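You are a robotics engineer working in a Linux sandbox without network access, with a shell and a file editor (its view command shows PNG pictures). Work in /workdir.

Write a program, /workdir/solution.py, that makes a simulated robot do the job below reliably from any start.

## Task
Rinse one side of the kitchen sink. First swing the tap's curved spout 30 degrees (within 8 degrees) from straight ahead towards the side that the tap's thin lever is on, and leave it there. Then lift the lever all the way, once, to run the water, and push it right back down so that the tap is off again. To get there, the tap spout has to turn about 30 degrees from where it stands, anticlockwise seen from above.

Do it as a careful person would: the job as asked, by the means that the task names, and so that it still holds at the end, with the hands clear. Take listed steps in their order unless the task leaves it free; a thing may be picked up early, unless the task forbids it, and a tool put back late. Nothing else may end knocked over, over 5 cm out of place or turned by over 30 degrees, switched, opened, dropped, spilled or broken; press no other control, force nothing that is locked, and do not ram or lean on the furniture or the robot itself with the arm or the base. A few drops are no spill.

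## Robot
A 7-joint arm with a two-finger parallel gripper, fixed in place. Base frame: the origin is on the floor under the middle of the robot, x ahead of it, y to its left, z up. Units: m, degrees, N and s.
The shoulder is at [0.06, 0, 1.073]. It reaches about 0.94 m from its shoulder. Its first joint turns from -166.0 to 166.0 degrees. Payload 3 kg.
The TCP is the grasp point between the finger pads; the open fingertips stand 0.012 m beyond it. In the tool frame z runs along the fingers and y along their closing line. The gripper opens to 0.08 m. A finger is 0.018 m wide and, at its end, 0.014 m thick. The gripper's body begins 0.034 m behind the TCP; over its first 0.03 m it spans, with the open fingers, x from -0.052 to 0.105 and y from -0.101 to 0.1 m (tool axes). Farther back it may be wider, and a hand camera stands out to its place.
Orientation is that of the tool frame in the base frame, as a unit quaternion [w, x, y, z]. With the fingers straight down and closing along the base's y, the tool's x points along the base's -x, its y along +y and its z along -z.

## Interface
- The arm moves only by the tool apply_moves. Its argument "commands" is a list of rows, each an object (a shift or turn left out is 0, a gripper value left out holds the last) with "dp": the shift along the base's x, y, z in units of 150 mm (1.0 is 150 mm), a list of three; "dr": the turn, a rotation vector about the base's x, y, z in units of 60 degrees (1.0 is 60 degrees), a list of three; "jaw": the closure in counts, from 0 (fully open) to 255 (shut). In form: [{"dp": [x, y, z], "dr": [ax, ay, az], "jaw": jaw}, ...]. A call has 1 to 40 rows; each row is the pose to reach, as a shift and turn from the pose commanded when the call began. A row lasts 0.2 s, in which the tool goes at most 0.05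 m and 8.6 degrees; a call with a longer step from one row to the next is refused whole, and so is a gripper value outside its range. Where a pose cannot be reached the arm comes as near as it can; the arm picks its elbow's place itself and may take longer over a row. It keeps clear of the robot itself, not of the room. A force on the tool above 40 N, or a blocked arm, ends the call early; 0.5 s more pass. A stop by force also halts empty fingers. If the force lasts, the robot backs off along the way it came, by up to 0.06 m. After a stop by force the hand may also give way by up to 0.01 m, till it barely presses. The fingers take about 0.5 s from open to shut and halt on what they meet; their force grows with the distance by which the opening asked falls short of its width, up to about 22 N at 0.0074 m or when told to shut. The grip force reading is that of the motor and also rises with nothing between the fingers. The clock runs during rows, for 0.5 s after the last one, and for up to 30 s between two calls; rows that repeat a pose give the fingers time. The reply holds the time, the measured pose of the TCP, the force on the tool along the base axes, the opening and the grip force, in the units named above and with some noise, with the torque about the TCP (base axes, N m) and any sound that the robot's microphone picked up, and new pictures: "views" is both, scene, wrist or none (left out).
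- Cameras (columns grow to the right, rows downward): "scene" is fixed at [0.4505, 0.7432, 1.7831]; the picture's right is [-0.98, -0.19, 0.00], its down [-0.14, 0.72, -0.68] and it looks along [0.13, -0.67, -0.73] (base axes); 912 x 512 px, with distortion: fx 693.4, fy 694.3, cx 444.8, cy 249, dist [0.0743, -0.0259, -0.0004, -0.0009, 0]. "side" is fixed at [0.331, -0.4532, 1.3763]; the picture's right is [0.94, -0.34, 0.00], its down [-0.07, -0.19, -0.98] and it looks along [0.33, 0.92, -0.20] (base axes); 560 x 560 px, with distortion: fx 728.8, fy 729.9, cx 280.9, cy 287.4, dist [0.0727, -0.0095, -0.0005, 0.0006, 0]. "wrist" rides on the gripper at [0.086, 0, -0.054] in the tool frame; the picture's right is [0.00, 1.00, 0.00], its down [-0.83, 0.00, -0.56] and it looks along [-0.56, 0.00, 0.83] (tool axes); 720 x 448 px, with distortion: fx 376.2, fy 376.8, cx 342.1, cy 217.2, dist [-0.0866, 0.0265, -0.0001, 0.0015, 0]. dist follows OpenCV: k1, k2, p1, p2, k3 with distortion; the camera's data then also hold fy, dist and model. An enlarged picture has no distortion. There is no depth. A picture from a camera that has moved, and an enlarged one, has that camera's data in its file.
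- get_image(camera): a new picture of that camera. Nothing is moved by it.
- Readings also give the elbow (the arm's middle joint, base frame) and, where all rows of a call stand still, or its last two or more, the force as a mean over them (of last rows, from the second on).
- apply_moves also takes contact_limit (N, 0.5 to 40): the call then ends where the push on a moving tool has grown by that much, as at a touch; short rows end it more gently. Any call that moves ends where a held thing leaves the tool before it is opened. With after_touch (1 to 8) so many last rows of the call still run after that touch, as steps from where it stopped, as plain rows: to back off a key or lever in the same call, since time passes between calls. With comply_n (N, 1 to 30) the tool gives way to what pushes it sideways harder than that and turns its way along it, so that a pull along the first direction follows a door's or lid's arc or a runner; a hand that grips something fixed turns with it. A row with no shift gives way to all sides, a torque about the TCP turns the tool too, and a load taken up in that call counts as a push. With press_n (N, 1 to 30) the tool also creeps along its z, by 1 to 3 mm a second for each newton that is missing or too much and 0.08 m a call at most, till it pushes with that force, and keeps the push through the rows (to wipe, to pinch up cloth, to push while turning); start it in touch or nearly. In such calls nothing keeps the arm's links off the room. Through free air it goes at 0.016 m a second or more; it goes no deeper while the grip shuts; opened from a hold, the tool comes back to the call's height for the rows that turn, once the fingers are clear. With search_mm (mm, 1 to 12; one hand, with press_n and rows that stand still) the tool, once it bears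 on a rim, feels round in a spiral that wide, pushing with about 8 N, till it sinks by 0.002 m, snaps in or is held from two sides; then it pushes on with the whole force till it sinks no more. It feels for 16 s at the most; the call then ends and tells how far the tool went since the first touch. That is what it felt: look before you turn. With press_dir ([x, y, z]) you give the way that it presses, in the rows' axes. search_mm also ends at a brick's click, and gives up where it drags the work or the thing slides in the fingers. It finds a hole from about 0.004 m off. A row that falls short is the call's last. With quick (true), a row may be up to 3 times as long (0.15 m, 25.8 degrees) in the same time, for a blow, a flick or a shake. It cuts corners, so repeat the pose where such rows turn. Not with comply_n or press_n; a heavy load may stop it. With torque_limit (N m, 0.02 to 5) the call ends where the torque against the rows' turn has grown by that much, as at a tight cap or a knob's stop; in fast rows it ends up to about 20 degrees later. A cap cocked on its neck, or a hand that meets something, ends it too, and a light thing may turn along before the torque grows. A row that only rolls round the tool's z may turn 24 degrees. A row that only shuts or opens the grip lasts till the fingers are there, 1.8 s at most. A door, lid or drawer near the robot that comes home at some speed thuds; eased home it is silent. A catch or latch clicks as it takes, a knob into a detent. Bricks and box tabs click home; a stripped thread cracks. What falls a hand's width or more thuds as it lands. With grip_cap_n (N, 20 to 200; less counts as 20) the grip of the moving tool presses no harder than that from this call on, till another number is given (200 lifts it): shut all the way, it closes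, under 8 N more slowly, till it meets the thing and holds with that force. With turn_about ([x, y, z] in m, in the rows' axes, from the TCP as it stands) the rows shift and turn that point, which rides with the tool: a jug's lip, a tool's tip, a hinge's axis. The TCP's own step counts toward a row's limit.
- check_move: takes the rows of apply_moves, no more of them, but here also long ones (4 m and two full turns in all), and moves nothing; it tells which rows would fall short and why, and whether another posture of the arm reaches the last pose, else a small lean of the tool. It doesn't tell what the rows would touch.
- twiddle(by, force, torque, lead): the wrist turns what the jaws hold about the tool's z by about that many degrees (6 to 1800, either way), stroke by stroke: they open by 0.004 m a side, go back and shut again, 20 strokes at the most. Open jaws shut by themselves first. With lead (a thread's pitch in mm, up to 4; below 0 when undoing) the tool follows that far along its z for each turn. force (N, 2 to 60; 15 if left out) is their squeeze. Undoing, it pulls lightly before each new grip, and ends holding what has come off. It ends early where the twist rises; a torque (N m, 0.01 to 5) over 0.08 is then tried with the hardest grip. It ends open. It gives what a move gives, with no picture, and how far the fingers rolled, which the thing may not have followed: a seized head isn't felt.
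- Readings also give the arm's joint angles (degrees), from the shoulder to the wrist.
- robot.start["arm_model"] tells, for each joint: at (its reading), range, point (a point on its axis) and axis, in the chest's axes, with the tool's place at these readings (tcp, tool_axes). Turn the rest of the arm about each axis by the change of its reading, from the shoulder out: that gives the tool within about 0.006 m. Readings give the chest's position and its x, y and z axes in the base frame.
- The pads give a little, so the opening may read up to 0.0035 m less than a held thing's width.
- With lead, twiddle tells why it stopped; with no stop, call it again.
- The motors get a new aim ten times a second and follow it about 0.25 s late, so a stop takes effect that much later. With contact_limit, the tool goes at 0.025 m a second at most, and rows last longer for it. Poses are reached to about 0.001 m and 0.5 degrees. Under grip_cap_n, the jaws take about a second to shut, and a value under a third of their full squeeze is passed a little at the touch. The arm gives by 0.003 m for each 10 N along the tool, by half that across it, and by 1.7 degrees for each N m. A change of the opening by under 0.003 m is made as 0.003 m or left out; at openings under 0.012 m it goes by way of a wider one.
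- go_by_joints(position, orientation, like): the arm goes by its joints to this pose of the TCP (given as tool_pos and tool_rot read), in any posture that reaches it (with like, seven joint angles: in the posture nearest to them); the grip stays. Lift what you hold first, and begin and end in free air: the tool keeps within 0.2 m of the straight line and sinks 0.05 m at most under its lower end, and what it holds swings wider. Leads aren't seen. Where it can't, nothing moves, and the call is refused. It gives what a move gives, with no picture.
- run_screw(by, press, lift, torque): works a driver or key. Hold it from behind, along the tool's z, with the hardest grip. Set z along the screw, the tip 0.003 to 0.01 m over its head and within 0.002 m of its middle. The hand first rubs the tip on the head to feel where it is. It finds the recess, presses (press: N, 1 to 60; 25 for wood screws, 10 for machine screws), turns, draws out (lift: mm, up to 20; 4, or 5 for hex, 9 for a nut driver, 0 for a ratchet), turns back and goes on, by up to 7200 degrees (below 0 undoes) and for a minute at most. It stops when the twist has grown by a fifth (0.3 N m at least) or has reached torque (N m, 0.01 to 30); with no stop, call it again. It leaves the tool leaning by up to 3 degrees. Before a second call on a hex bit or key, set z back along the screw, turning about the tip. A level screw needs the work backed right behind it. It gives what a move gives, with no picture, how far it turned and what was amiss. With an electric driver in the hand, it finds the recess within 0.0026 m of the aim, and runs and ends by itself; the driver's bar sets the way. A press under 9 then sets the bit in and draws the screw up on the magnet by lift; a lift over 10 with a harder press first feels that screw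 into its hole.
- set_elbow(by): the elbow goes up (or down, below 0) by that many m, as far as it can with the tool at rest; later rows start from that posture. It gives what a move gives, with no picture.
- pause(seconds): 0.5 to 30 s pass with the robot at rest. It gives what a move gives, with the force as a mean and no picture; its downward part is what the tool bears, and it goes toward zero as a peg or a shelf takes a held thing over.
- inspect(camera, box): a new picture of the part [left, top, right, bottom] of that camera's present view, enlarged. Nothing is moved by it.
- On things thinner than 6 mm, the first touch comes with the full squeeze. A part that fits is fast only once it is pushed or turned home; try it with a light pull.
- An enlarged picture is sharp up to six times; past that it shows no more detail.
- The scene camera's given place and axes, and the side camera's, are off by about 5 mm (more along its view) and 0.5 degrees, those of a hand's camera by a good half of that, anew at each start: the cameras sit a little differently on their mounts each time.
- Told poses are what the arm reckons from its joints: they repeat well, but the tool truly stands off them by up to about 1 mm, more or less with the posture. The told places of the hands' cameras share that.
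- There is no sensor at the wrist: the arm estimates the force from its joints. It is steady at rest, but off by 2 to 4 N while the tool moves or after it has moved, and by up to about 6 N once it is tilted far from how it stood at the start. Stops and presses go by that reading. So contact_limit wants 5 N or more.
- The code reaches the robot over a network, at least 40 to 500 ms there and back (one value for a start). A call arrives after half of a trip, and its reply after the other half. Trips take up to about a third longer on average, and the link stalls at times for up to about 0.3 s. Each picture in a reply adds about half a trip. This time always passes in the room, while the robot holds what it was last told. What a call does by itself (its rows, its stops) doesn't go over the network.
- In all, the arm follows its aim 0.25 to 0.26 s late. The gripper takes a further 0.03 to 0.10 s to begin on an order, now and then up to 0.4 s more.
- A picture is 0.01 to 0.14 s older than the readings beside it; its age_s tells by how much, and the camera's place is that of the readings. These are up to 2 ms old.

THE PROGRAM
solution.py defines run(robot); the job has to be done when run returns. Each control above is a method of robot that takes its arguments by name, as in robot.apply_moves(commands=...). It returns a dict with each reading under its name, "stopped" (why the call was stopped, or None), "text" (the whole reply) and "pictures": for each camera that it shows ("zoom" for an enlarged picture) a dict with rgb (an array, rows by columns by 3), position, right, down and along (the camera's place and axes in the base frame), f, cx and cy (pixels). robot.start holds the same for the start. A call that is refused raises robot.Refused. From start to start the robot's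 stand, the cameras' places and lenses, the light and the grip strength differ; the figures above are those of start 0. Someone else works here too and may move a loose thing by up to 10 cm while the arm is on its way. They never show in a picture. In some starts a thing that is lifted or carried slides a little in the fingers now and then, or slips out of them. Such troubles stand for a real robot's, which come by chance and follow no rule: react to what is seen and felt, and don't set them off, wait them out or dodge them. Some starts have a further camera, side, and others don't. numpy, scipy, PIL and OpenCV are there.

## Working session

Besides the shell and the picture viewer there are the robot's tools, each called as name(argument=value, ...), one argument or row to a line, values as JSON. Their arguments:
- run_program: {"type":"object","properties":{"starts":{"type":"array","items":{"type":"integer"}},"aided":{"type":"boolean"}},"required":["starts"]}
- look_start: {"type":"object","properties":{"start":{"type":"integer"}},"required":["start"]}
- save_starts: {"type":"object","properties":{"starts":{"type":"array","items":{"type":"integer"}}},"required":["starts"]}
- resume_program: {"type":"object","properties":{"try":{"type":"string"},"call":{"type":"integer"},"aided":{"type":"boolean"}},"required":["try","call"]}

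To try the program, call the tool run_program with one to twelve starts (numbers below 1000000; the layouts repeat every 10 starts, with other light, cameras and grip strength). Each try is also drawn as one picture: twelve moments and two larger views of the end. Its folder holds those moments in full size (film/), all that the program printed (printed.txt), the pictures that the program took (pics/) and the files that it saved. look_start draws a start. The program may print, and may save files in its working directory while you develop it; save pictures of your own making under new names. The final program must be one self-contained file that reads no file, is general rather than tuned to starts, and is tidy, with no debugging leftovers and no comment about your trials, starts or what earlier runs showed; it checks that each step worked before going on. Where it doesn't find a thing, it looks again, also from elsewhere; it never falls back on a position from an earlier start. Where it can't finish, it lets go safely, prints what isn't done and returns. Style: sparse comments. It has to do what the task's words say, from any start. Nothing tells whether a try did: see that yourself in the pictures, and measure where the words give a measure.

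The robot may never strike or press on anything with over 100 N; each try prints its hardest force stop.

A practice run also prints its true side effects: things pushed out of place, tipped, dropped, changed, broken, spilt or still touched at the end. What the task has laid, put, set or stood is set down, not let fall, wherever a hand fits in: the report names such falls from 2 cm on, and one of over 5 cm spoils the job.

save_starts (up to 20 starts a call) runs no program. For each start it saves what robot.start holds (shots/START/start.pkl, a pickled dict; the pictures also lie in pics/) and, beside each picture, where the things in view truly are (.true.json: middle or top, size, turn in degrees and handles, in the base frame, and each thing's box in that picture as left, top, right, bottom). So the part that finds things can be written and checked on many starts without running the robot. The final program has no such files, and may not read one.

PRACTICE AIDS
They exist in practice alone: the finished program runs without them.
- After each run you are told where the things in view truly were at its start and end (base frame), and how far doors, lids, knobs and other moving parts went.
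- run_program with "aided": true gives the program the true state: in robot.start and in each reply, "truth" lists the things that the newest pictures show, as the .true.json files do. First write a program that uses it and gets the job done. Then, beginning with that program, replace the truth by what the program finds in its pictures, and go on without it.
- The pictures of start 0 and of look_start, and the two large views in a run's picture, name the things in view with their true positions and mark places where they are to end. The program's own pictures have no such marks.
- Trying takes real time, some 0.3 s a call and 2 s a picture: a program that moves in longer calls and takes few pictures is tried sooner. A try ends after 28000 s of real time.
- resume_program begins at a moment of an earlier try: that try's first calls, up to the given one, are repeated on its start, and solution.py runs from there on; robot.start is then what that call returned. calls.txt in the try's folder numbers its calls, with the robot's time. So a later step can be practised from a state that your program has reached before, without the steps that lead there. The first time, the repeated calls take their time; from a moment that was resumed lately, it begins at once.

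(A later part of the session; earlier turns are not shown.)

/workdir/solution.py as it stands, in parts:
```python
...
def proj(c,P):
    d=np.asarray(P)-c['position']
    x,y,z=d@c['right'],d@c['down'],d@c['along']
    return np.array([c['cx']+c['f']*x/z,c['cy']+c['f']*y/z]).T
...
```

View /workdir/dev/a.png

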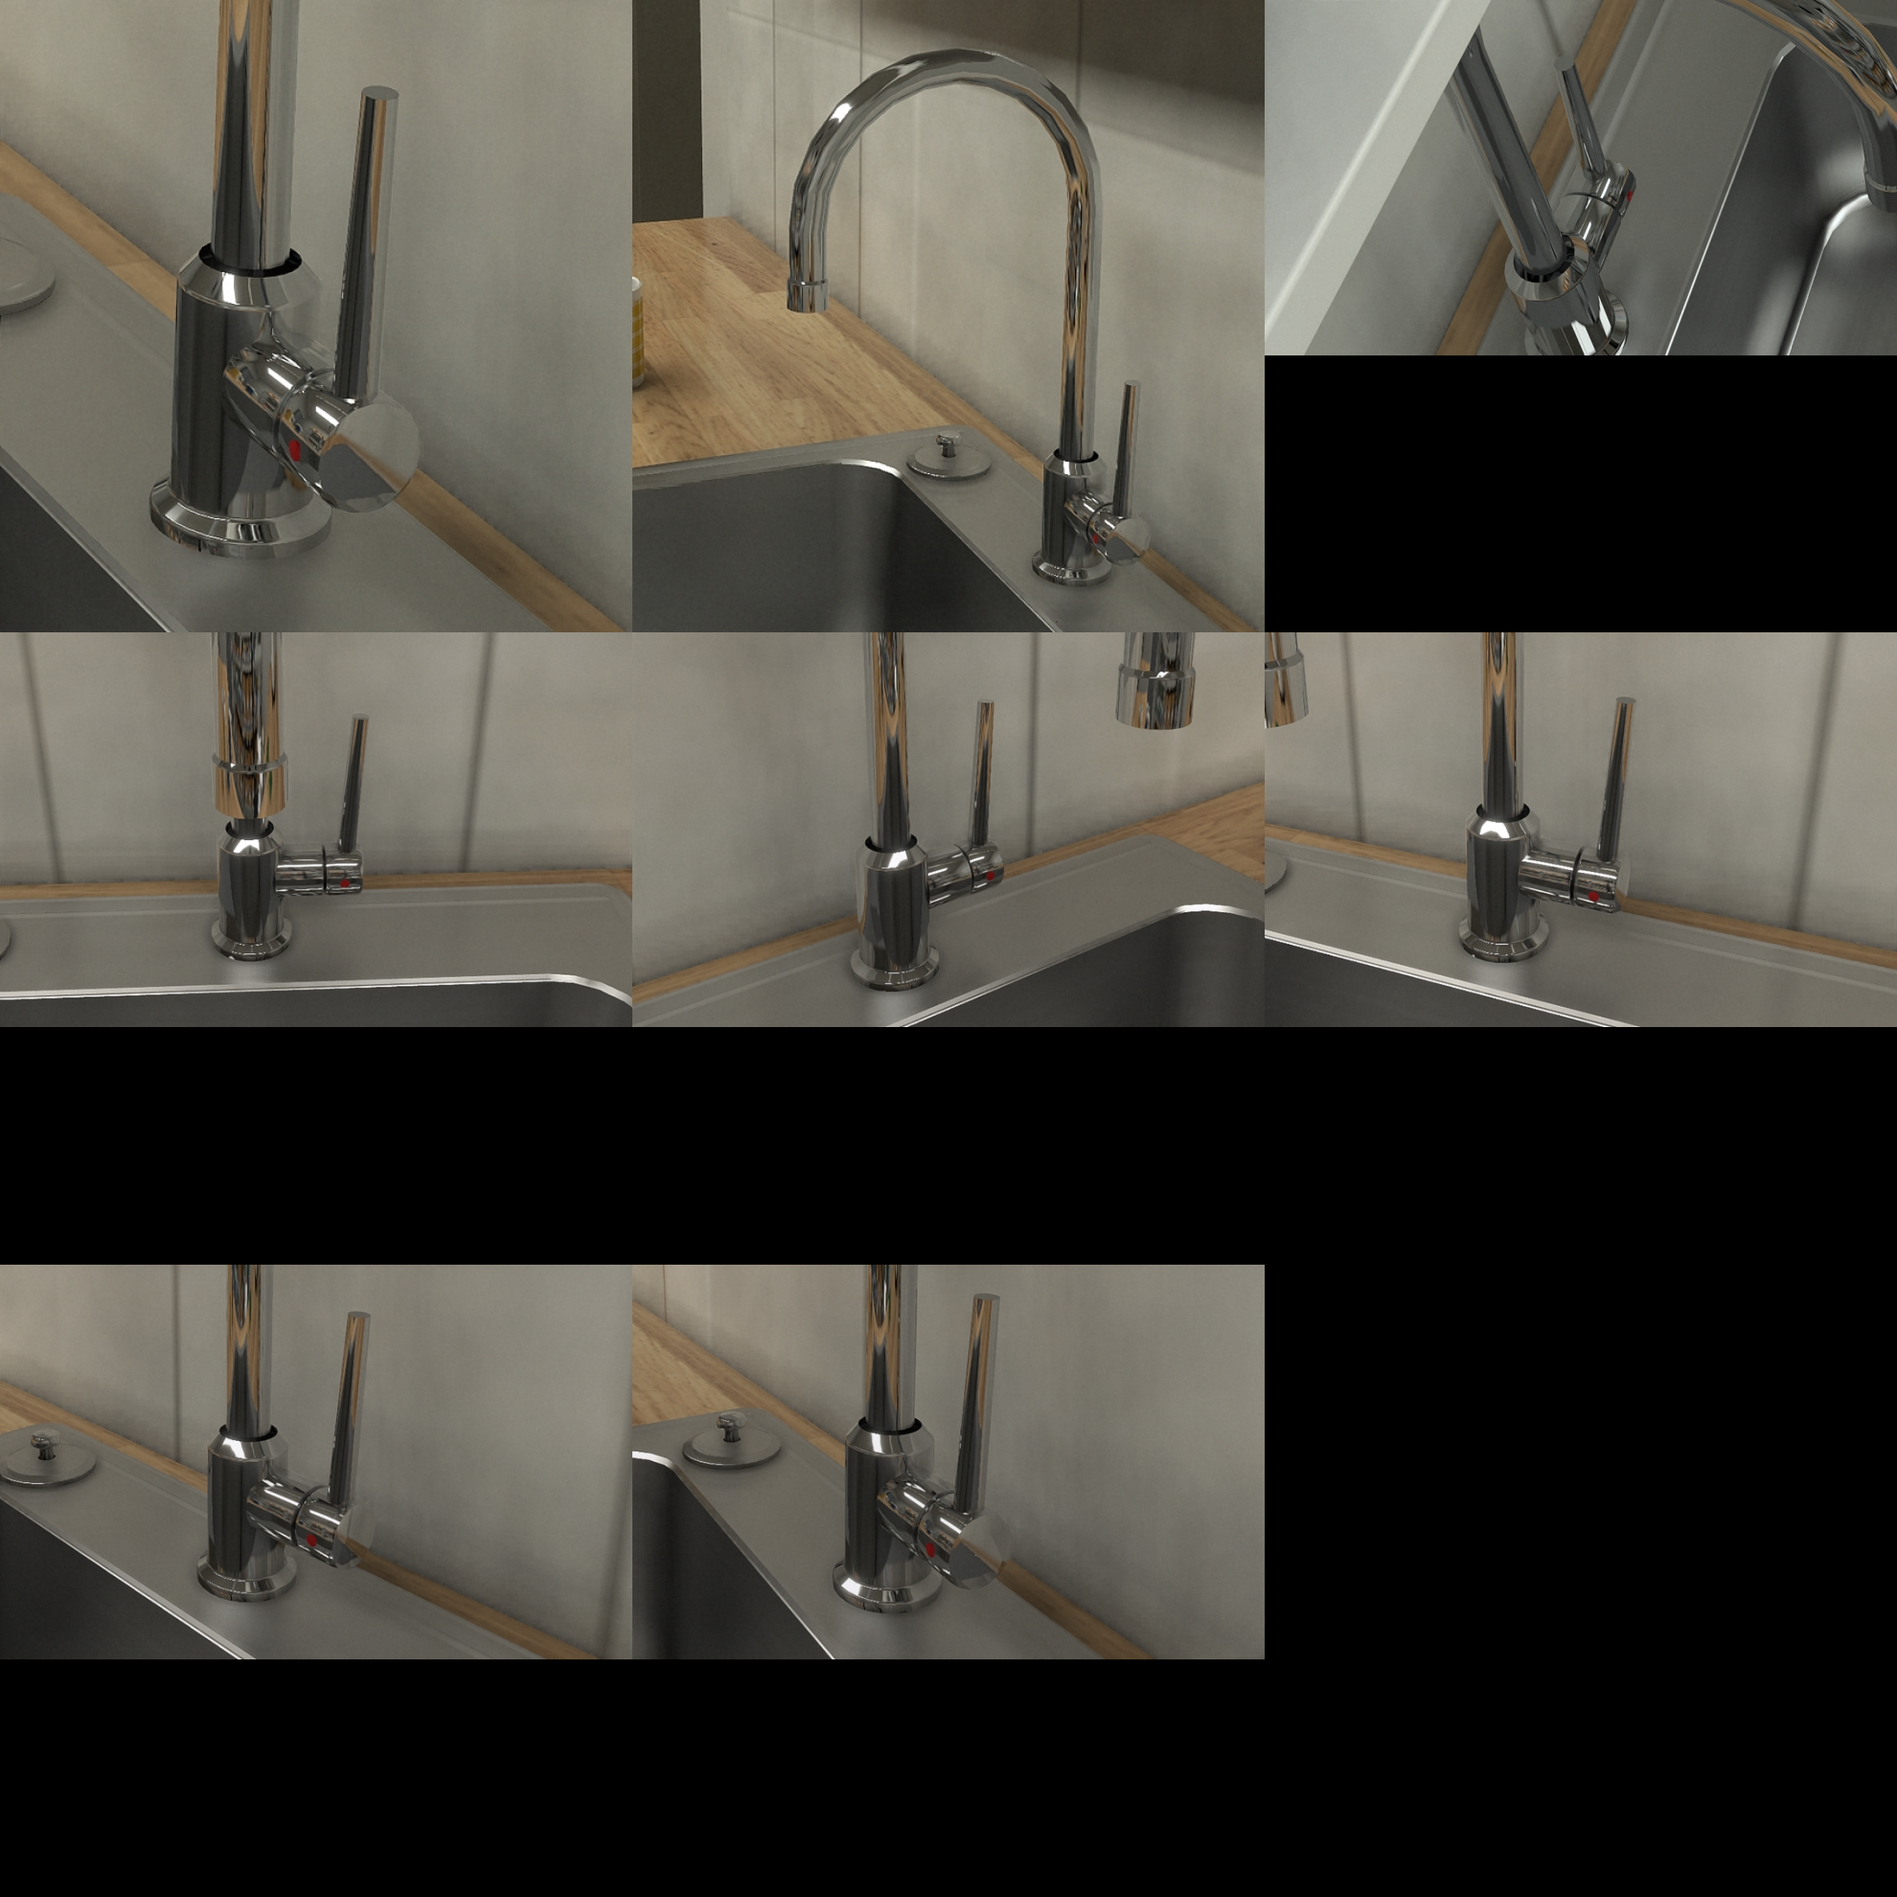

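View /workdir/dev/b.png

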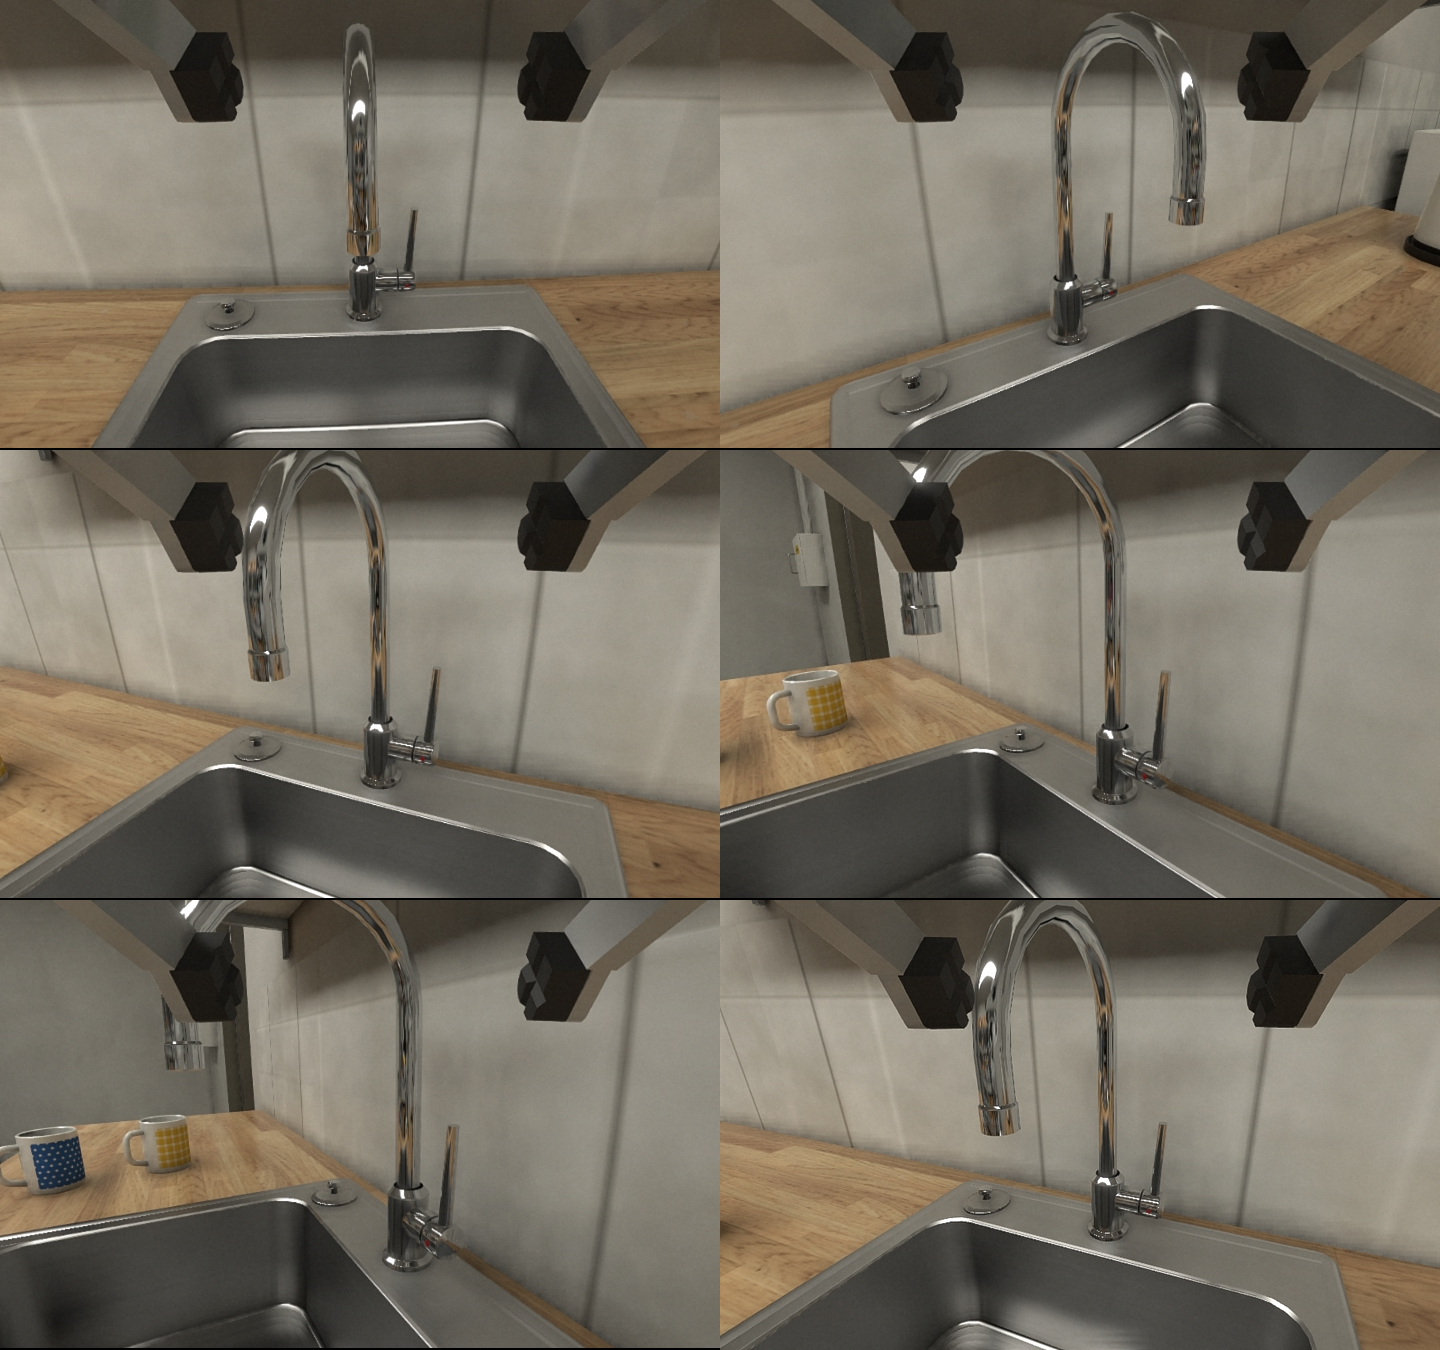

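```bash
cd /workdir; cat > dev/util.py <<'E'
import pickle,numpy as np,cv2,json,glob
def project(c,P):
    d=np.asarray(P,float)-c['position']
    z=d@c['along']; x=d@c['right']/z; y=d@c['down']/z
    if c.get('dist') is not None:
        k1,k2,p1,p2,k3=c['dist']; r2=x*x+y*y
        g=1+r2*(k1+r2*(k2+r2*k3))
        x,y=x*g+2*p1*x*y+p2*(r2+2*x*x), y*g+p1*(r2+2*y*y)+2*p2*x*y
    return np.stack([c['cx']+c['f']*x,c['cy']+c.get('fy',c['f'])*y],-1)
def loadpic(base):
    c=json.load(open(base+'.json'))
    for k in('position','right','down','along','dist'):
        if k in c: c[k]=np.array(c[k],float)
    c['rgb']=cv2.imread(base+'.png')[...,::-1].copy()
    return c
def rect(c,o,eu,ev,ur,vr,res,step=0.02):
    u=np.arange(ur[0],ur[1],res); v=np.arange(vr[1],vr[0],-res)
    U,V=np.meshgrid(u,v)
    P=np.array(o)+U[...,None]*np.array(eu)+V[...,None]*np.array(ev)
    m=project(c,P).astype(np.float32)
    im=cv2.remap(c['rgb'][...,::-1].copy(),m[...,0],m[...,1],cv2.INTER_CUBIC)
    im=cv2.convertScaleAbs(im,alpha=1.4)
    ov=im.copy()
    for k in np.arange(np.ceil(ur[0]/step),ur[1]/step):
        x=int(round((k*step-ur[0])/res)); cv2.line(ov,(x,0),(x,im.shape[0]),(255,255,0),1)
    for k in np.arange(np.ceil(vr[0]/step),vr[1]/step):
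        y=int(round((vr[1]-k*step)/res)); cv2.line(ov,(0,y),(im.shape[1],y),(255,255,0),1)
    im=cv2.addWeighted(im,.72,ov,.28,0)
    for k in np.arange(np.ceil(ur[0]/step),ur[1]/step):
        x=int(round((k*step-ur[0])/res)); cv2.putText(im,f'{k*step*1000:.0f}',(x+1,10),0,.33,(0,255,255),1)
    for k in np.arange(np.ceil(vr[0]/step),vr[1]/step):
        y=int(round((vr[1]-k*step)/res)); cv2.putText(im,f'{k*step*1000:.0f}',(1,y-1),0,.33,(0,255,255),1)
    return im
E
python3 -c "
import sys;sys.path.insert(0,'dev')
from util import *
P='runs/002_start0/pics/'
a=rect(loadpic(P+'002_zoom'),[.794,.35,0],[1,0,0],[0,0,1],(-.22,.04),(.89,1.29),.0005)
b=rect(loadpic(P+'005_zoom'),[.794,.35,0],[0,-1,0],[0,0,1],(-.04,.10),(.89,1.09),.00025,.01)
cv2.imwrite('dev/a.png',np.hstack([a[:800],b[:800]]))
d=pickle.load(open('shots/6/start.pkl','rb'))['pictures']
for k in('wrist','scene'):
  cv2.imwrite(f'dev/b_{k}.png',rect(d[k],[.794,.35,0.91],[0,-1,0],[1,0,0],(-.35,.35),(-.60,.12),.001,.05))
cv2.imwrite('dev/b.png',np.hstack([cv2.imread('dev/b_wrist.png'),cv2.imread('dev/b_scene.png')]))
"
```

```text
(no output)
```

View /workdir/dev/a.png

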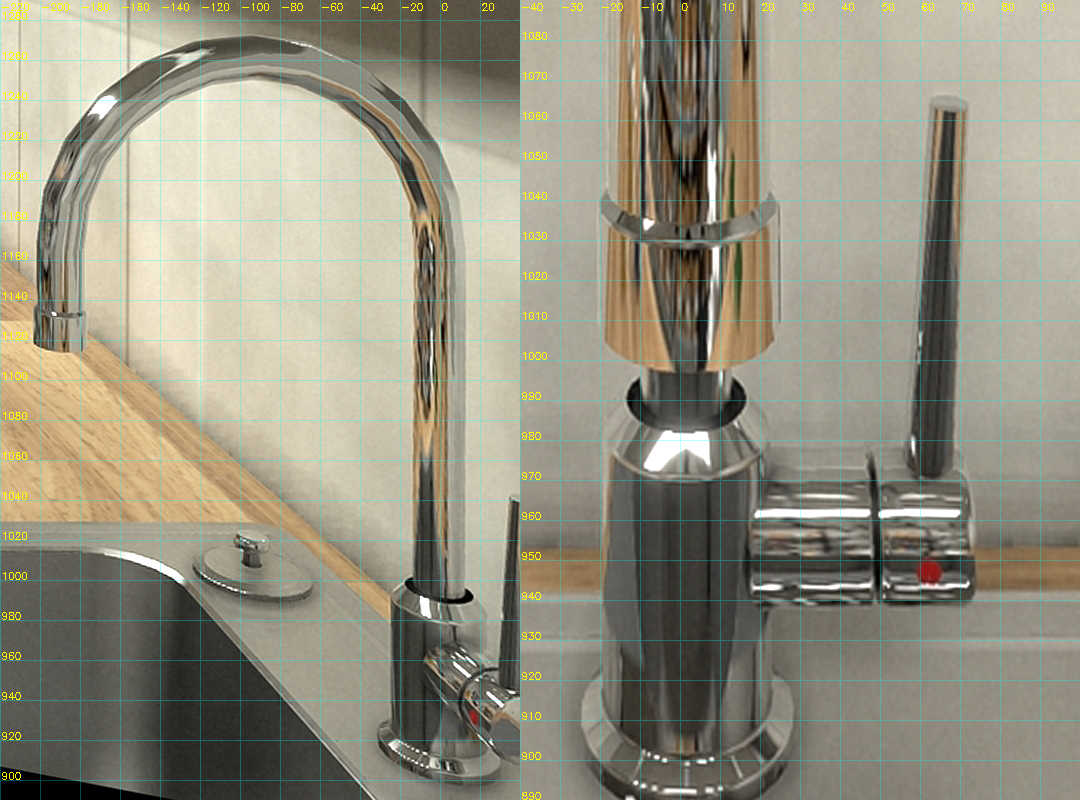

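View /workdir/dev/b.png

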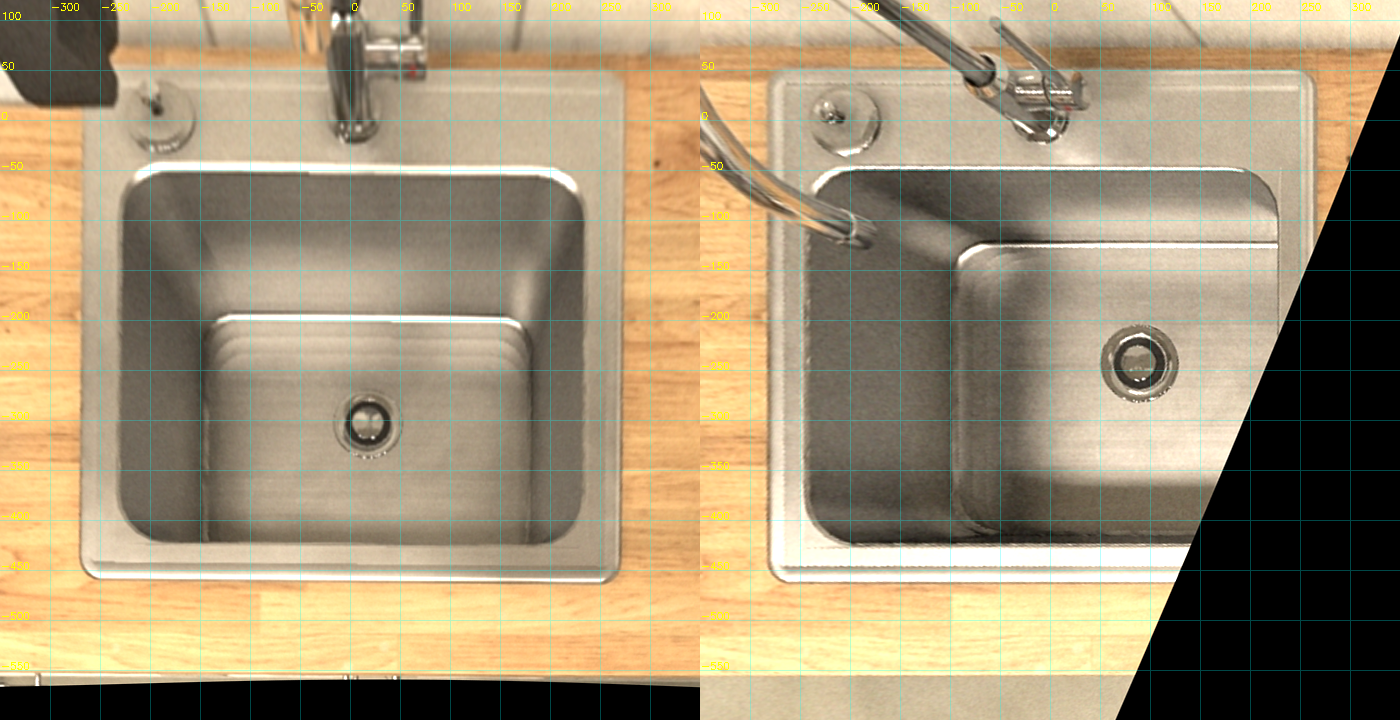

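```bash
cd /workdir; python3 -c "
import sys;sys.path.insert(0,'dev')
from util import *
d=pickle.load(open('shots/14/start.pkl','rb'))
a=rect(d['pictures']['side'],d['tool_pos'],[-1,0,0],[0,0,1],(-.12,.20),(-.03,.33),.0006,.02)
d=pickle.load(open('shots/7/start.pkl','rb'))
b=rect(d['pictures']['side'],d['tool_pos'],[0,1,0],[0,0,1],(-.14,.14),(-.03,.33),.0006,.02)
d=pickle.load(open('shots/11/start.pkl','rb'))
c=rect(d['pictures']['side'],d['tool_pos'],[-1,0,0],[0,0,1],(-.12,.14),(-.03,.33),.0006,.02)
d=pickle.load(open('shots/12/start.pkl','rb'))
e=rect(d['pictures']['side'],d['tool_pos'],[0,1,0],[0,0,1],(-.12,.14),(-.03,.33),.0006,.02)
cv2.imwrite('dev/a.png',np.hstack([a,b,c,e]))
"
```

```text
(no output)
```

View /workdir/dev/a.png

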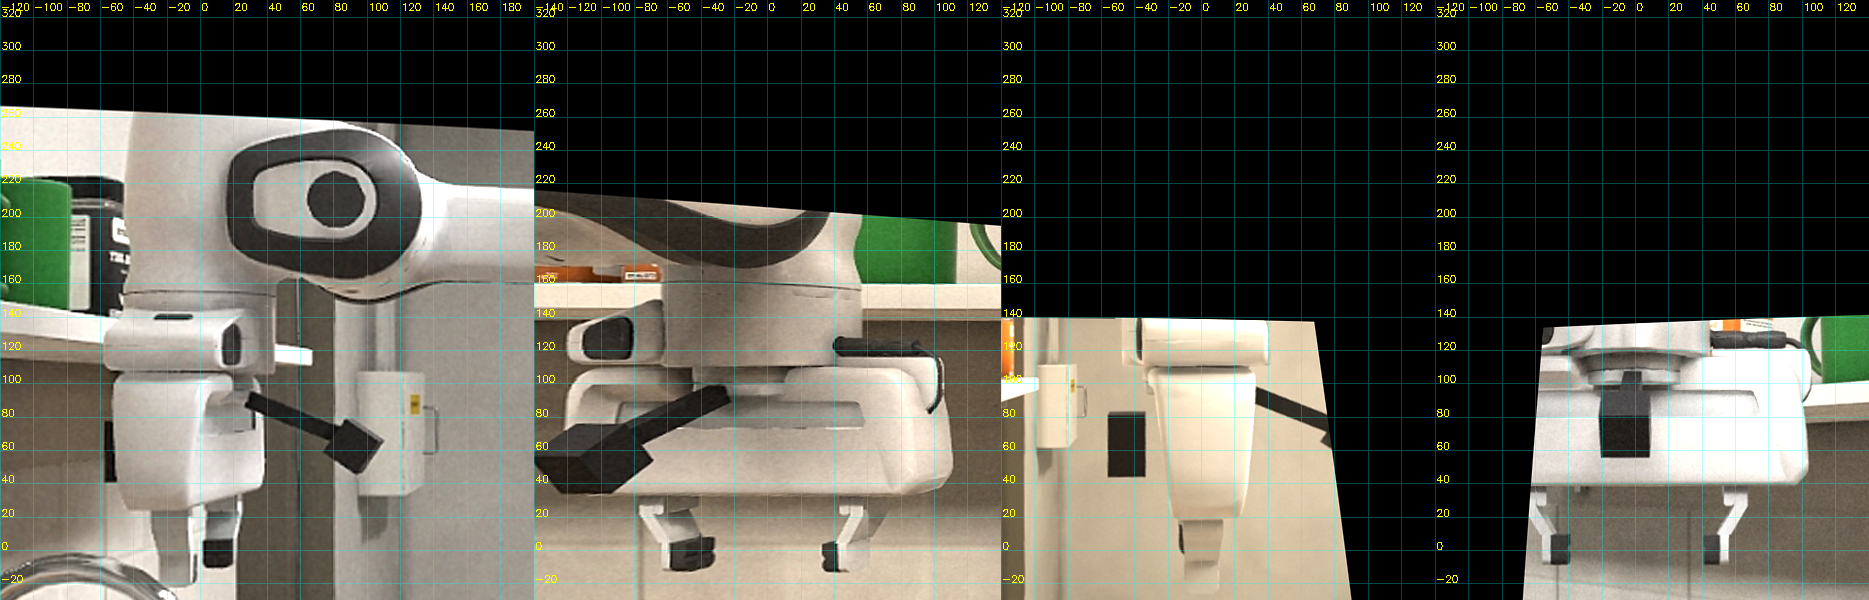

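```bash
cd /workdir; cat > dev/geo.py <<'E'
import numpy as np
from scipy.spatial.transform import Rotation as Rot
D=np.radians
def Rz(a): return Rot.from_euler('z',a,degrees=True).as_matrix()
def Ry(a): return Rot.from_euler('y',a,degrees=True).as_matrix()
def Rx(a): return Rot.from_euler('x',a,degrees=True).as_matrix()
def hand(w=0.011):
    S=[]
    for y in np.linspace(-.092,.092,13):
        for z,x in((-.045,.009),(-.062,.013),(-.078,.018),(-.092,.021)):
            for s in(-1,1): S.append((s*x,y,z,.0115))
    for y in(-.02,0,.02):
        for z in(-.048,-.072): S.append((-.043,y,z,.011))
    S.append((.089,0,-.059,.02))
    for t in np.linspace(0,1,5): S.append((.03+.05*t,0,-.09+.026*t,.008))
    for z in(-.145,-.17,-.2,-.23,-.25): S.append((0,0,z,.047))
    for a in np.arange(0,360,45): S.append((.033*np.cos(D(a)),.033*np.sin(D(a)),-.115,.013))
    for x in(-.02,0,.02):
        for y in(-.05,-.072): S.append((x,y,-.12,.017))
    for y in(.055,.075,.095): S.append((0,y,-.112,.009))
    F=[]
    for s in(-1,1):
        F+=[(0,s*(w/2+.007),.003,.0105),(0,s*(w/2+.013),-.012,.0105),(0,s*(w/2+.018),-.026,.011)]
    return np.array(S),np.array(F)
def seg(P,a,b):
    a=np.array(a,float);d=np.array(b,float)-a
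    t=np.clip((P-a)@d/(d@d),0,1)
    return np.linalg.norm(P-a-t[...,None]*d,axis=-1)
def env(P,sw=30,stream=True):
    Q=P@Rz(sw)
    x,y,z=Q[...,0]+.095,Q[...,1],Q[...,2]-1.171
    arc=np.where(z>0,np.hypot(np.hypot(x,z)-.095,y),9)
    out={'wall':.068-P[...,0],'deck':P[...,2]-.914,
     'arc':arc-.012,'col':seg(Q,(0,0,.9),(0,0,1.171))-.012,'body':seg(Q,(0,0,.9),(0,0,.975))-.022,
     'outlet':seg(Q,(-.19,0,1.125),(-.19,0,1.171))-.0135,'hub':seg(P,(0,0,.962),(0,-.06,.962))-.017,
     'shelf':np.hypot(np.maximum(-.17-P[...,0],0),np.maximum(1.415-P[...,2],0))}
    if stream: out['stream']=seg(Q,(-.19,0,.7),(-.19,0,1.13))-.006
    return out
def lever_pt(al,r): return np.array([-r*np.sin(D(al)),-.065,.962+r*np.cos(D(al))])
def toolR(psi,th,flip):
    R=Rz(psi)@Ry(th)@np.array([[0,0,1],[0,1,0],[-1,0,0.]])
    return R@Rz(180) if flip else R
E
cat > dev/opt1.py <<'E'
import sys;sys.path.insert(0,'dev')
from geo import *
S,F=hand()
for flip in(0,1):
  for al in(0,10,20,30,41):
    res=[]
    for psi in range(-30,130,5):
        for th in range(-20,100,5):
            R=Ry(-al)@toolR(psi,th,flip); p=lever_pt(al,.092)-R[:,2]*.002
            A=np.vstack([S,F])
            e=env(p+A[:,:3]@R.T,30,al>0)
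            m={k:(v-A[:,3]).min() for k,v in e.items()}
            k=min(m,key=m.get); res.append((round(m[k]*1000),psi,th,k))
    res.sort(reverse=True); print(flip,al,res[:7])
E
python3 dev/opt1.py
```

```text
0 0 [(33, 40, 5, 'wall'), (32, 40, 10, 'wall'), (31, 35, 5, 'outlet'), (29, 40, 15, 'outlet'), (27, 40, 0, 'hub'), (27, 35, 0, 'hub'), (27, 30, 0, 'hub')]
0 10 [(15, 55, 60, 'wall'), (15, 50, 55, 'arc'), (15, 50, 50, 'outlet'), (14, 55, 55, 'outlet'), (13, 45, 40, 'outlet'), (12, 55, 65, 'arc'), (11, 50, 45, 'outlet')]
0 20 [(13, 75, 0, 'wall'), (12, 120, 65, 'wall'), (12, 115, 65, 'wall'), (12, 80, 15, 'wall'), (11, 125, 65, 'col'), (11, 120, 70, 'col'), (11, 115, 70, 'outlet')]
0 30 [(26, 115, 50, 'col'), (26, 115, 45, 'wall'), (24, 110, 45, 'stream'), (24, 110, 40, 'wall'), (24, 105, 35, 'stream'), (22, 115, 55, 'col'), (21, 120, 45, 'col')]
0 41 [(38, 115, 25, 'wall'), (35, 115, 30, 'stream'), (35, 110, 20, 'stream'), (32, 115, 20, 'wall'), (31, 115, 35, 'stream'), (31, 110, 25, 'stream'), (30, 105, 15, 'stream')]
1 0 [(33, 40, -5, 'wall'), (32, 40, -10, 'wall'), (32, 35, -5, 'col'), (32, 35, -10, 'col'), (31, 30, 0, 'outlet'), (31, 30, -5, 'col'), (31, 30, -10, 'col')]
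1 10 [(12, -15, 25, 'stream'), (12, -15, -5, 'stream'), (10, -15, 20, 'stream'), (10, -15, 0, 'stream'), (9, 65, 30, 'stream'), (9, 65, 5, 'wall'), (9, -15, 15, 'stream')]
1 20 [(13, 75, 0, 'wall'), (12, 120, 65, 'wall'), (12, 115, 65, 'wall'), (12, 80, 15, 'wall'), (11, 125, 65, 'col'), (11, 120, 70, 'col'), (11, 115, 70, 'outlet')]
1 30 [(26, 115, 50, 'col'), (26, 115, 45, 'wall'), (24, 110, 45, 'stream'), (24, 110, 40, 'wall'), (24, 105, 35, 'stream'), (22, 115, 55, 'col'), (21, 120, 45, 'col')]
1 41 [(23, 115, 45, 'stream'), (23, 105, 5, 'wall'), (23, 100, 5, 'outlet'), (23, 95, 0, 'stream'), (23, 95, -5, 'wall'), (22, 120, 45, 'col'), (22, 100, 0, 'wall')]
```

```bash
cd /workdir; cat > dev/opt2.py <<'E'
import sys;sys.path.insert(0,'dev')
from geo import *
S,F=hand(0.)
A=np.vstack([S,F])
def ev(R,al,side,sw=30):
    rod=np.array([-np.sin(D(al)),0,np.cos(D(al))]); mot=np.array([-np.cos(D(al)),0,-np.sin(D(al))])
    n=np.cross(rod,R[:,2]); s=np.linalg.norm(n); n/=s
    if n@mot<0:n=-n
    nt=n@R; off=abs(nt[0])*.009+abs(nt[1])*.014+.005
    p=lever_pt(al,.092)-side*n*off-R[:,2]*.002
    e=env(p+A[:,:3]@R.T,sw,al>0)
    m={k:(v-A[:,3]).min() for k,v in e.items()}
    k=min(m,key=m.get)
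    return m[k],k,np.degrees(np.arccos(n@mot)),s
res={}
for psi in range(40,130,10):
  for th in range(-10,80,10):
    for ro in range(-180,180,10):
        R=toolR(psi,th,0)@Rz(ro)
        v=[ev(R,al,1) for al in(0,10,20,30,41)]
        res[psi,th,ro]=v
for i,al in enumerate((0,10,20,30,41)):
    l=sorted([(round(v[i][0]*1000),k,v[i][1],round(v[i][2])) for k,v in res.items() if v[i][2]<40],reverse=True)
    print(al,l[:5])
l=sorted([(round(min(x[0] for x in v)*1000),k,[(round(x[0]*1000),x[1],round(x[2])) for x in v]) for k,v in res.items() if max(x[2] for x in v)<45],reverse=True)
for x in l[:8]:print(x)
E
python3 dev/opt2.py
```

```text
0 [(42, (50, 10, 80), 'wall', 40), (39, (50, 10, 90), 'hub', 40), (39, (50, 10, 70), 'wall', 40), (38, (50, 10, 100), 'hub', 40), (37, (50, 10, 60), 'wall', 40)]
10 [(46, (50, 20, 100), 'stream', 37), (43, (50, 10, 110), 'outlet', 38), (41, (50, 30, 90), 'col', 35), (40, (50, 30, 40), 'wall', 35), (40, (50, 20, 90), 'stream', 37)]
20 [(40, (50, 30, 100), 'outlet', 28), (38, (50, 10, -80), 'wall', 35), (37, (50, 20, -80), 'wall', 32), (36, (70, 40, 50), 'stream', 2), (36, (50, 40, 100), 'col', 22)]
30 [(38, (60, 20, -70), 'wall', 16), (37, (60, 30, -70), 'wall', 9), (37, (60, 10, -70), 'wall', 22), (36, (50, 20, -80), 'stream', 26), (36, (50, 20, -90), 'stream', 26)]
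41 [(37, (70, 30, -70), 'wall', 7), (37, (70, 20, -70), 'wall', 1), (36, (70, 10, -70), 'wall', 9), (33, (100, 40, 70), 'wall', 35), (31, (100, 30, 70), 'wall', 27)]
(20, (50, 30, 90), [(35, 'wall', 40), (41, 'col', 35), (34, 'stream', 28), (26, 'stream', 19), (20, 'outlet', 8)])
(19, (50, 30, 100), [(23, 'wall', 40), (36, 'wall', 35), (40, 'outlet', 28), (31, 'outlet', 19), (19, 'outlet', 8)])
(18, (50, 20, 100), [(34, 'wall', 40), (46, 'stream', 37), (34, 'stream', 32), (25, 'stream', 26), (18, 'stream', 18)])
(17, (60, 40, 90), [(20, 'wall', 30), (23, 'col', 22), (22, 'col', 12), (23, 'stream', 1), (17, 'stream', 11)])
(15, (60, 30, 100), [(19, 'wall', 30), (33, 'wall', 24), (32, 'outlet', 17), (23, 'stream', 9), (15, 'stream', 0)])
(14, (50, 30, 80), [(33, 'col', 40), (35, 'col', 35), (26, 'stream', 28), (18, 'stream', 19), (14, 'stream', 8)])
(14, (50, 20, 90), [(39, 'wall', 40), (40, 'stream', 37), (28, 'stream', 32), (19, 'stream', 26), (14, 'stream', 18)])
(12, (50, 40, 90), [(24, 'wall', 40), (27, 'col', 32), (26, 'col', 22), (26, 'col', 10), (12, 'outlet', 5)])
```

```bash
cd /workdir; cat > dev/opt3.py <<'E'
import sys;sys.path.insert(0,'dev')
from geo import *
S,F=hand(0.)
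A=np.vstack([S,F])
def ev(R,al,side,sw=30):
    rod=np.array([-np.sin(D(al)),0,np.cos(D(al))]); mot=np.array([-np.cos(D(al)),0,-np.sin(D(al))])
    n=np.cross(rod,R[:,2]); s=np.linalg.norm(n); n/=s
    if n@mot<0:n=-n
    nt=n@R; off=abs(nt[0])*.009+abs(nt[1])*.014+.005
    p=lever_pt(al,.090)-side*n*off+R[:,2]*.000
    P=p+A[:,:3]@R.T
    e=env(P,sw,al>0)
    m={k:(v-A[:,3]).min() for k,v in e.items()}
    m['rod']=(seg(P[:len(S)],lever_pt(al,0),lever_pt(al,.106))-.005-S[:,3]).min()+.01
    k=min(m,key=m.get)
    return m[k],k,np.degrees(np.arccos(n@mot))
st=[(0,1),(12,1),(25,1),(41,1),(44,-1),(25,-1),(12,-1),(0,-1)]
res={}
for psi in range(45,115,5):
  for th in range(0,55,10):
    for ro in list(range(-110,-30,10))+list(range(40,130,10)):
        R=toolR(psi,th,0)@Rz(ro)
        res[psi,th,ro]=[ev(R,*s) for s in st]
for sg in(1,-1):
  for i,al in enumerate(st):
    l=sorted([(round(v[i][0]*1000),k,v[i][1],round(v[i][2])) for k,v in res.items() if v[i][2]<37 and k[2]*sg>0],reverse=True)
    print(al,l[:4])
l=sorted([(round(min(x[0] for x in v)*1000),k,[(round(x[0]*1000),x[1][:3],round(x[2])) for x in v]) for k,v in res.items() if max(x[2] for x in v)<46],reverse=True)
for x in l[:4]:print(x)
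E
python3 dev/opt3.py
```

```text
(0, 1) [(35, (55, 10, 90), 'wall', 35), (34, (55, 10, 80), 'wall', 35), (32, (55, 20, 90), 'wall', 35), (32, (55, 20, 80), 'wall', 35)]
(12, 1) [(38, (55, 0, 120), 'deck', 34), (37, (60, 10, 110), 'rod', 28), (37, (55, 10, 110), 'rod', 33), (37, (55, 10, 100), 'stream', 33)]
(25, 1) [(35, (90, 10, 90), 'wall', 4), (34, (90, 10, 80), 'wall', 4), (33, (90, 30, 80), 'wall', 14), (33, (90, 20, 90), 'stream', 9)]
(41, 1) [(32, (100, 40, 70), 'wall', 35), (30, (100, 30, 70), 'wall', 27), (30, (95, 40, 60), 'wall', 32), (30, (95, 30, 60), 'wall', 24)]
(44, -1) [(32, (105, 30, 80), 'deck', 31), (30, (105, 30, 90), 'stream', 31), (28, (100, 30, 80), 'stream', 28), (27, (105, 30, 70), 'outlet', 31)]
(25, -1) [(34, (95, 20, 60), 'wall', 13), (33, (100, 30, 80), 'rod', 22), (33, (100, 30, 70), 'rod', 22), (33, (100, 20, 80), 'wall', 18)]
(12, -1) [(34, (90, 20, 70), 'stream', 4), (33, (95, 20, 80), 'wall', 9), (33, (95, 10, 90), 'stream', 7), (33, (85, 30, 60), 'stream', 2)]
(0, -1) [(37, (80, 10, 80), 'wall', 10), (37, (80, 10, 70), 'wall', 10), (37, (75, 10, 60), 'col', 15), (36, (80, 20, 70), 'rod', 10)]
(0, 1) [(9, (55, 0, -50), 'wall', 35), (6, (55, 20, -60), 'wall', 35), (6, (55, 10, -60), 'wall', 35), (4, (55, 10, -50), 'wall', 35)]
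(12, 1) [(29, (50, 20, -70), 'wall', 36), (28, (50, 20, -60), 'wall', 36), (27, (55, 0, -50), 'wall', 34), (27, (50, 30, -70), 'wall', 34)]
(25, 1) [(36, (55, 10, -70), 'rod', 29), (35, (50, 10, -80), 'rod', 34), (35, (50, 10, -90), 'rod', 34), (34, (60, 20, -60), 'rod', 19)]
(41, 1) [(35, (65, 10, -70), 'rod', 13), (35, (65, 10, -80), 'deck', 13), (35, (65, 10, -90), 'deck', 13), (34, (75, 10, -60), 'wall', 5)]
(44, -1) [(36, (105, 30, -50), 'rod', 31), (36, (100, 20, -40), 'deck', 21), (35, (105, 30, -40), 'wall', 31), (35, (100, 30, -40), 'rod', 28)]
(25, -1) [(34, (90, 20, -50), 'rod', 9), (34, (85, 20, -60), 'rod', 4), (34, (85, 10, -60), 'deck', 0), (33, (80, 20, -60), 'stream', 0)]
(12, -1) [(35, (60, 10, -80), 'rod', 28), (34, (80, 20, -50), 'rod', 5), (34, (65, 10, -70), 'stream', 23), (34, (55, 10, -90), 'rod', 33)]
(0, -1) [(32, (60, 10, -50), 'col', 30), (31, (60, 20, -60), 'col', 30), (31, (60, 10, -60), 'wall', 30), (31, (60, 0, -40), 'col', 30)]/workdir/dev/opt3.py:16: RuntimeWarning: invalid value encountered in arccos
  return m[k],k,np.degrees(np.arccos(n@mot))
Traceback (most recent call last):
  File "/workdir/dev/opt3.py", line 28, in <module>
    l=sorted([(round(min(x[0] for x in v)*1000),k,[(round(x[0]*1000),x[1][:3],round(x[2])) for x in v]) for k,v in res.items() if max(x[2] for x in v)<46],reverse=True)
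                                                                              ~~~~~^^^^^^
ValueError: cannot convert float NaN to integer
```

```bash
cd /workdir; cat > solution.py <<'E'
import numpy as np, pickle
from scipy.spatial.transform import Rotation as Rot
def Rz(a): return Rot.from_euler('z',a,degrees=True).as_matrix()
def Ry(a): return Rot.from_euler('y',a,degrees=True).as_matrix()
def toolR(psi,th,ro=0): return Rz(psi)@Ry(th+90)@Rz(ro)
def pose(r):
    w,x,y,z=r['tool_rot']
    return np.array(r['tool_pos']),Rot.from_quat([x,y,z,w]).as_matrix()
def run(robot):
    T={t['name']:t for t in robot.start['truth']}
    o=np.array(T['tap spout']['pivot']);o[2]=0
    ax=T['tap lever']['axis']; yaw=np.degrees(np.arctan2(ax[1],ax[0]))+90
    K=Rz(yaw)
    st={'r':robot.start,'cmd':pose(robot.start)}; log=[]
    def go(tag,poses,step=.035,turn=7,jaw=None,hold=0,**k):
        p0,R0=st['cmd']; pa,Ra=p0,R0; rows=[]
        for p,R in poses:
            p=o+K@np.array(p);R=K@R
            rv=Rot.from_matrix(R@Ra.T).as_rotvec()
            n=int(max(np.linalg.norm(p-pa)/step,np.degrees(np.linalg.norm(rv))/turn))+1
            for i in range(1,n+1):
                Ri=Rot.from_rotvec(rv*i/n).as_matrix()@Ra
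                row={'dp':list((pa+(p-pa)*i/n-p0)/.15),'dr':list(Rot.from_matrix(Ri@R0.T).as_rotvec(degrees=True)/60)}
                if jaw is not None: row['jaw']=jaw
                rows.append(row)
            pa,Ra=p,R
        rows+=[rows[-1]]*hold
        r=st['r']=robot.apply_moves(commands=rows,**k)
        st['cmd']=pose(r) if r['stopped'] else (pa,Ra)
        p,R=pose(r)
        tr={t['name']:t['now'] for t in r.get('truth',[]) if 'now' in t}
        print(tag,'t',r['time'],'p',np.round((p-o)@K,4),'err',np.round((p-pa)@K*1000,1),round(np.degrees(Rot.from_matrix(R@Ra.T).magnitude()),1),'F',np.round(np.array(r['force'])@K,1),'w',r['width'],r['joint angles'],r['stopped'],tr if 'views' in k else '')
        if r['stopped']: print(r['text'])
        log.append((tag,r,o,yaw))
        return r
    def look(c,t):
        a=np.array(t)-c
        R=toolR(np.degrees(np.arctan2(a[1],a[0])),34.2-np.degrees(np.arcsin(a[2]/np.linalg.norm(a))))
        return np.array(c)-R@[.086,0,-.054],R
    p,R=pose(robot.start);p=(p-o)@K;R=K.T@R
    go('back',[([min(p[0],-.36),p[1],p[2]],R)])
    go('lookR',[look([-.40,-.20,1.22],[-.04,0,1.07])],views='both')
    go('lookL',[look([-.40,.16,1.22],[-.04,0,1.07])],views='both')
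    def spout(a,back=0):
        R=toolR(a,40)
        return np.array([0,0,1.171])+Rz(a)@[-.095-.095*np.cos(np.radians(40)),0,.095*np.sin(np.radians(40))]-R[:,2]*back,R
    go('pre',[spout(0,.10)],views='both')
    go('in',[spout(0)],step=.015,views='both')
    go('grip',[spout(0)],jaw=255,hold=4,views='wrist')
    for a in(10,20,30):
        go('swing',[spout(b) for b in np.linspace(a-8,a,5)],views='wrist')
    go('open',[spout(30)],jaw=0,hold=4,views='both')
    go('out',[spout(30,.10)],step=.02,views='both')
    go('lookR2',[look([-.30,-.30,1.22],[-.06,-.04,1.07])],views='both')
    def lever(al,side,ori,gap=0,back=0,r=.090):
        R=toolR(*ori)
        rod=np.array([-np.sin(np.radians(al)),0,np.cos(np.radians(al))]); mot=np.array([-rod[2],0,rod[0]])
        n=np.cross(rod,R[:,2]); n/=np.linalg.norm(n)*np.sign(n@mot)
        nt=n@R; off=abs(nt[0])*.009+abs(nt[1])*.014+.005+gap
        return np.array([0,-.065,.962])+r*rod-side*n*off+R[:,2]*(.002-back),R
    def ori(al): return [np.interp(al,[0,28,41],v) for v in([58,88,96],[20,24,28],[85,82,76])]
    go('preL',[lever(0,1,[58,30,85],back=.15)],views='both')
    go('preL2',[lever(0,1,ori(0),gap=.008,back=.05)],jaw=255,hold=3,views='both')
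    go('inL',[lever(0,1,ori(0),gap=.008)],step=.01,views='both')
    for al in(0,5,10,20,30,35,38,40,41,42,43):
        go(f'pull{al}',[lever(al,1,ori(al))],step=.004,turn=3,views='both' if al in(20,40) else 'wrist')
    go('rel',[lever(40,1,ori(41),gap=.008)],views='wrist')
    go('outL',[lever(40,1,ori(41),gap=.008,back=.03)],views='wrist')
    go('round',[lever(40,-1,ori(41),gap=.008,back=.03)],views='both')
    go('inL2',[lever(40,-1,ori(41),gap=.008)],views='both')
    def ori2(al): return [np.interp(al,[0,41],v) for v in([80,96],[20,28],[76,76])]
    for al in(40,35,30,20,10,5,2,0,-1,-2,-3):
        go(f'push{al}',[lever(al,-1,ori2(al))],step=.004,turn=3,views='both' if al in(20,0) else 'wrist')
    go('rel',[lever(0,-1,ori2(0),gap=.01)],views='wrist')
    go('outL',[lever(0,-1,ori2(0),gap=.01,back=.08)],views='both')
    pickle.dump(log,open('log.pkl','wb'))
E
```

```text
(no output)
```

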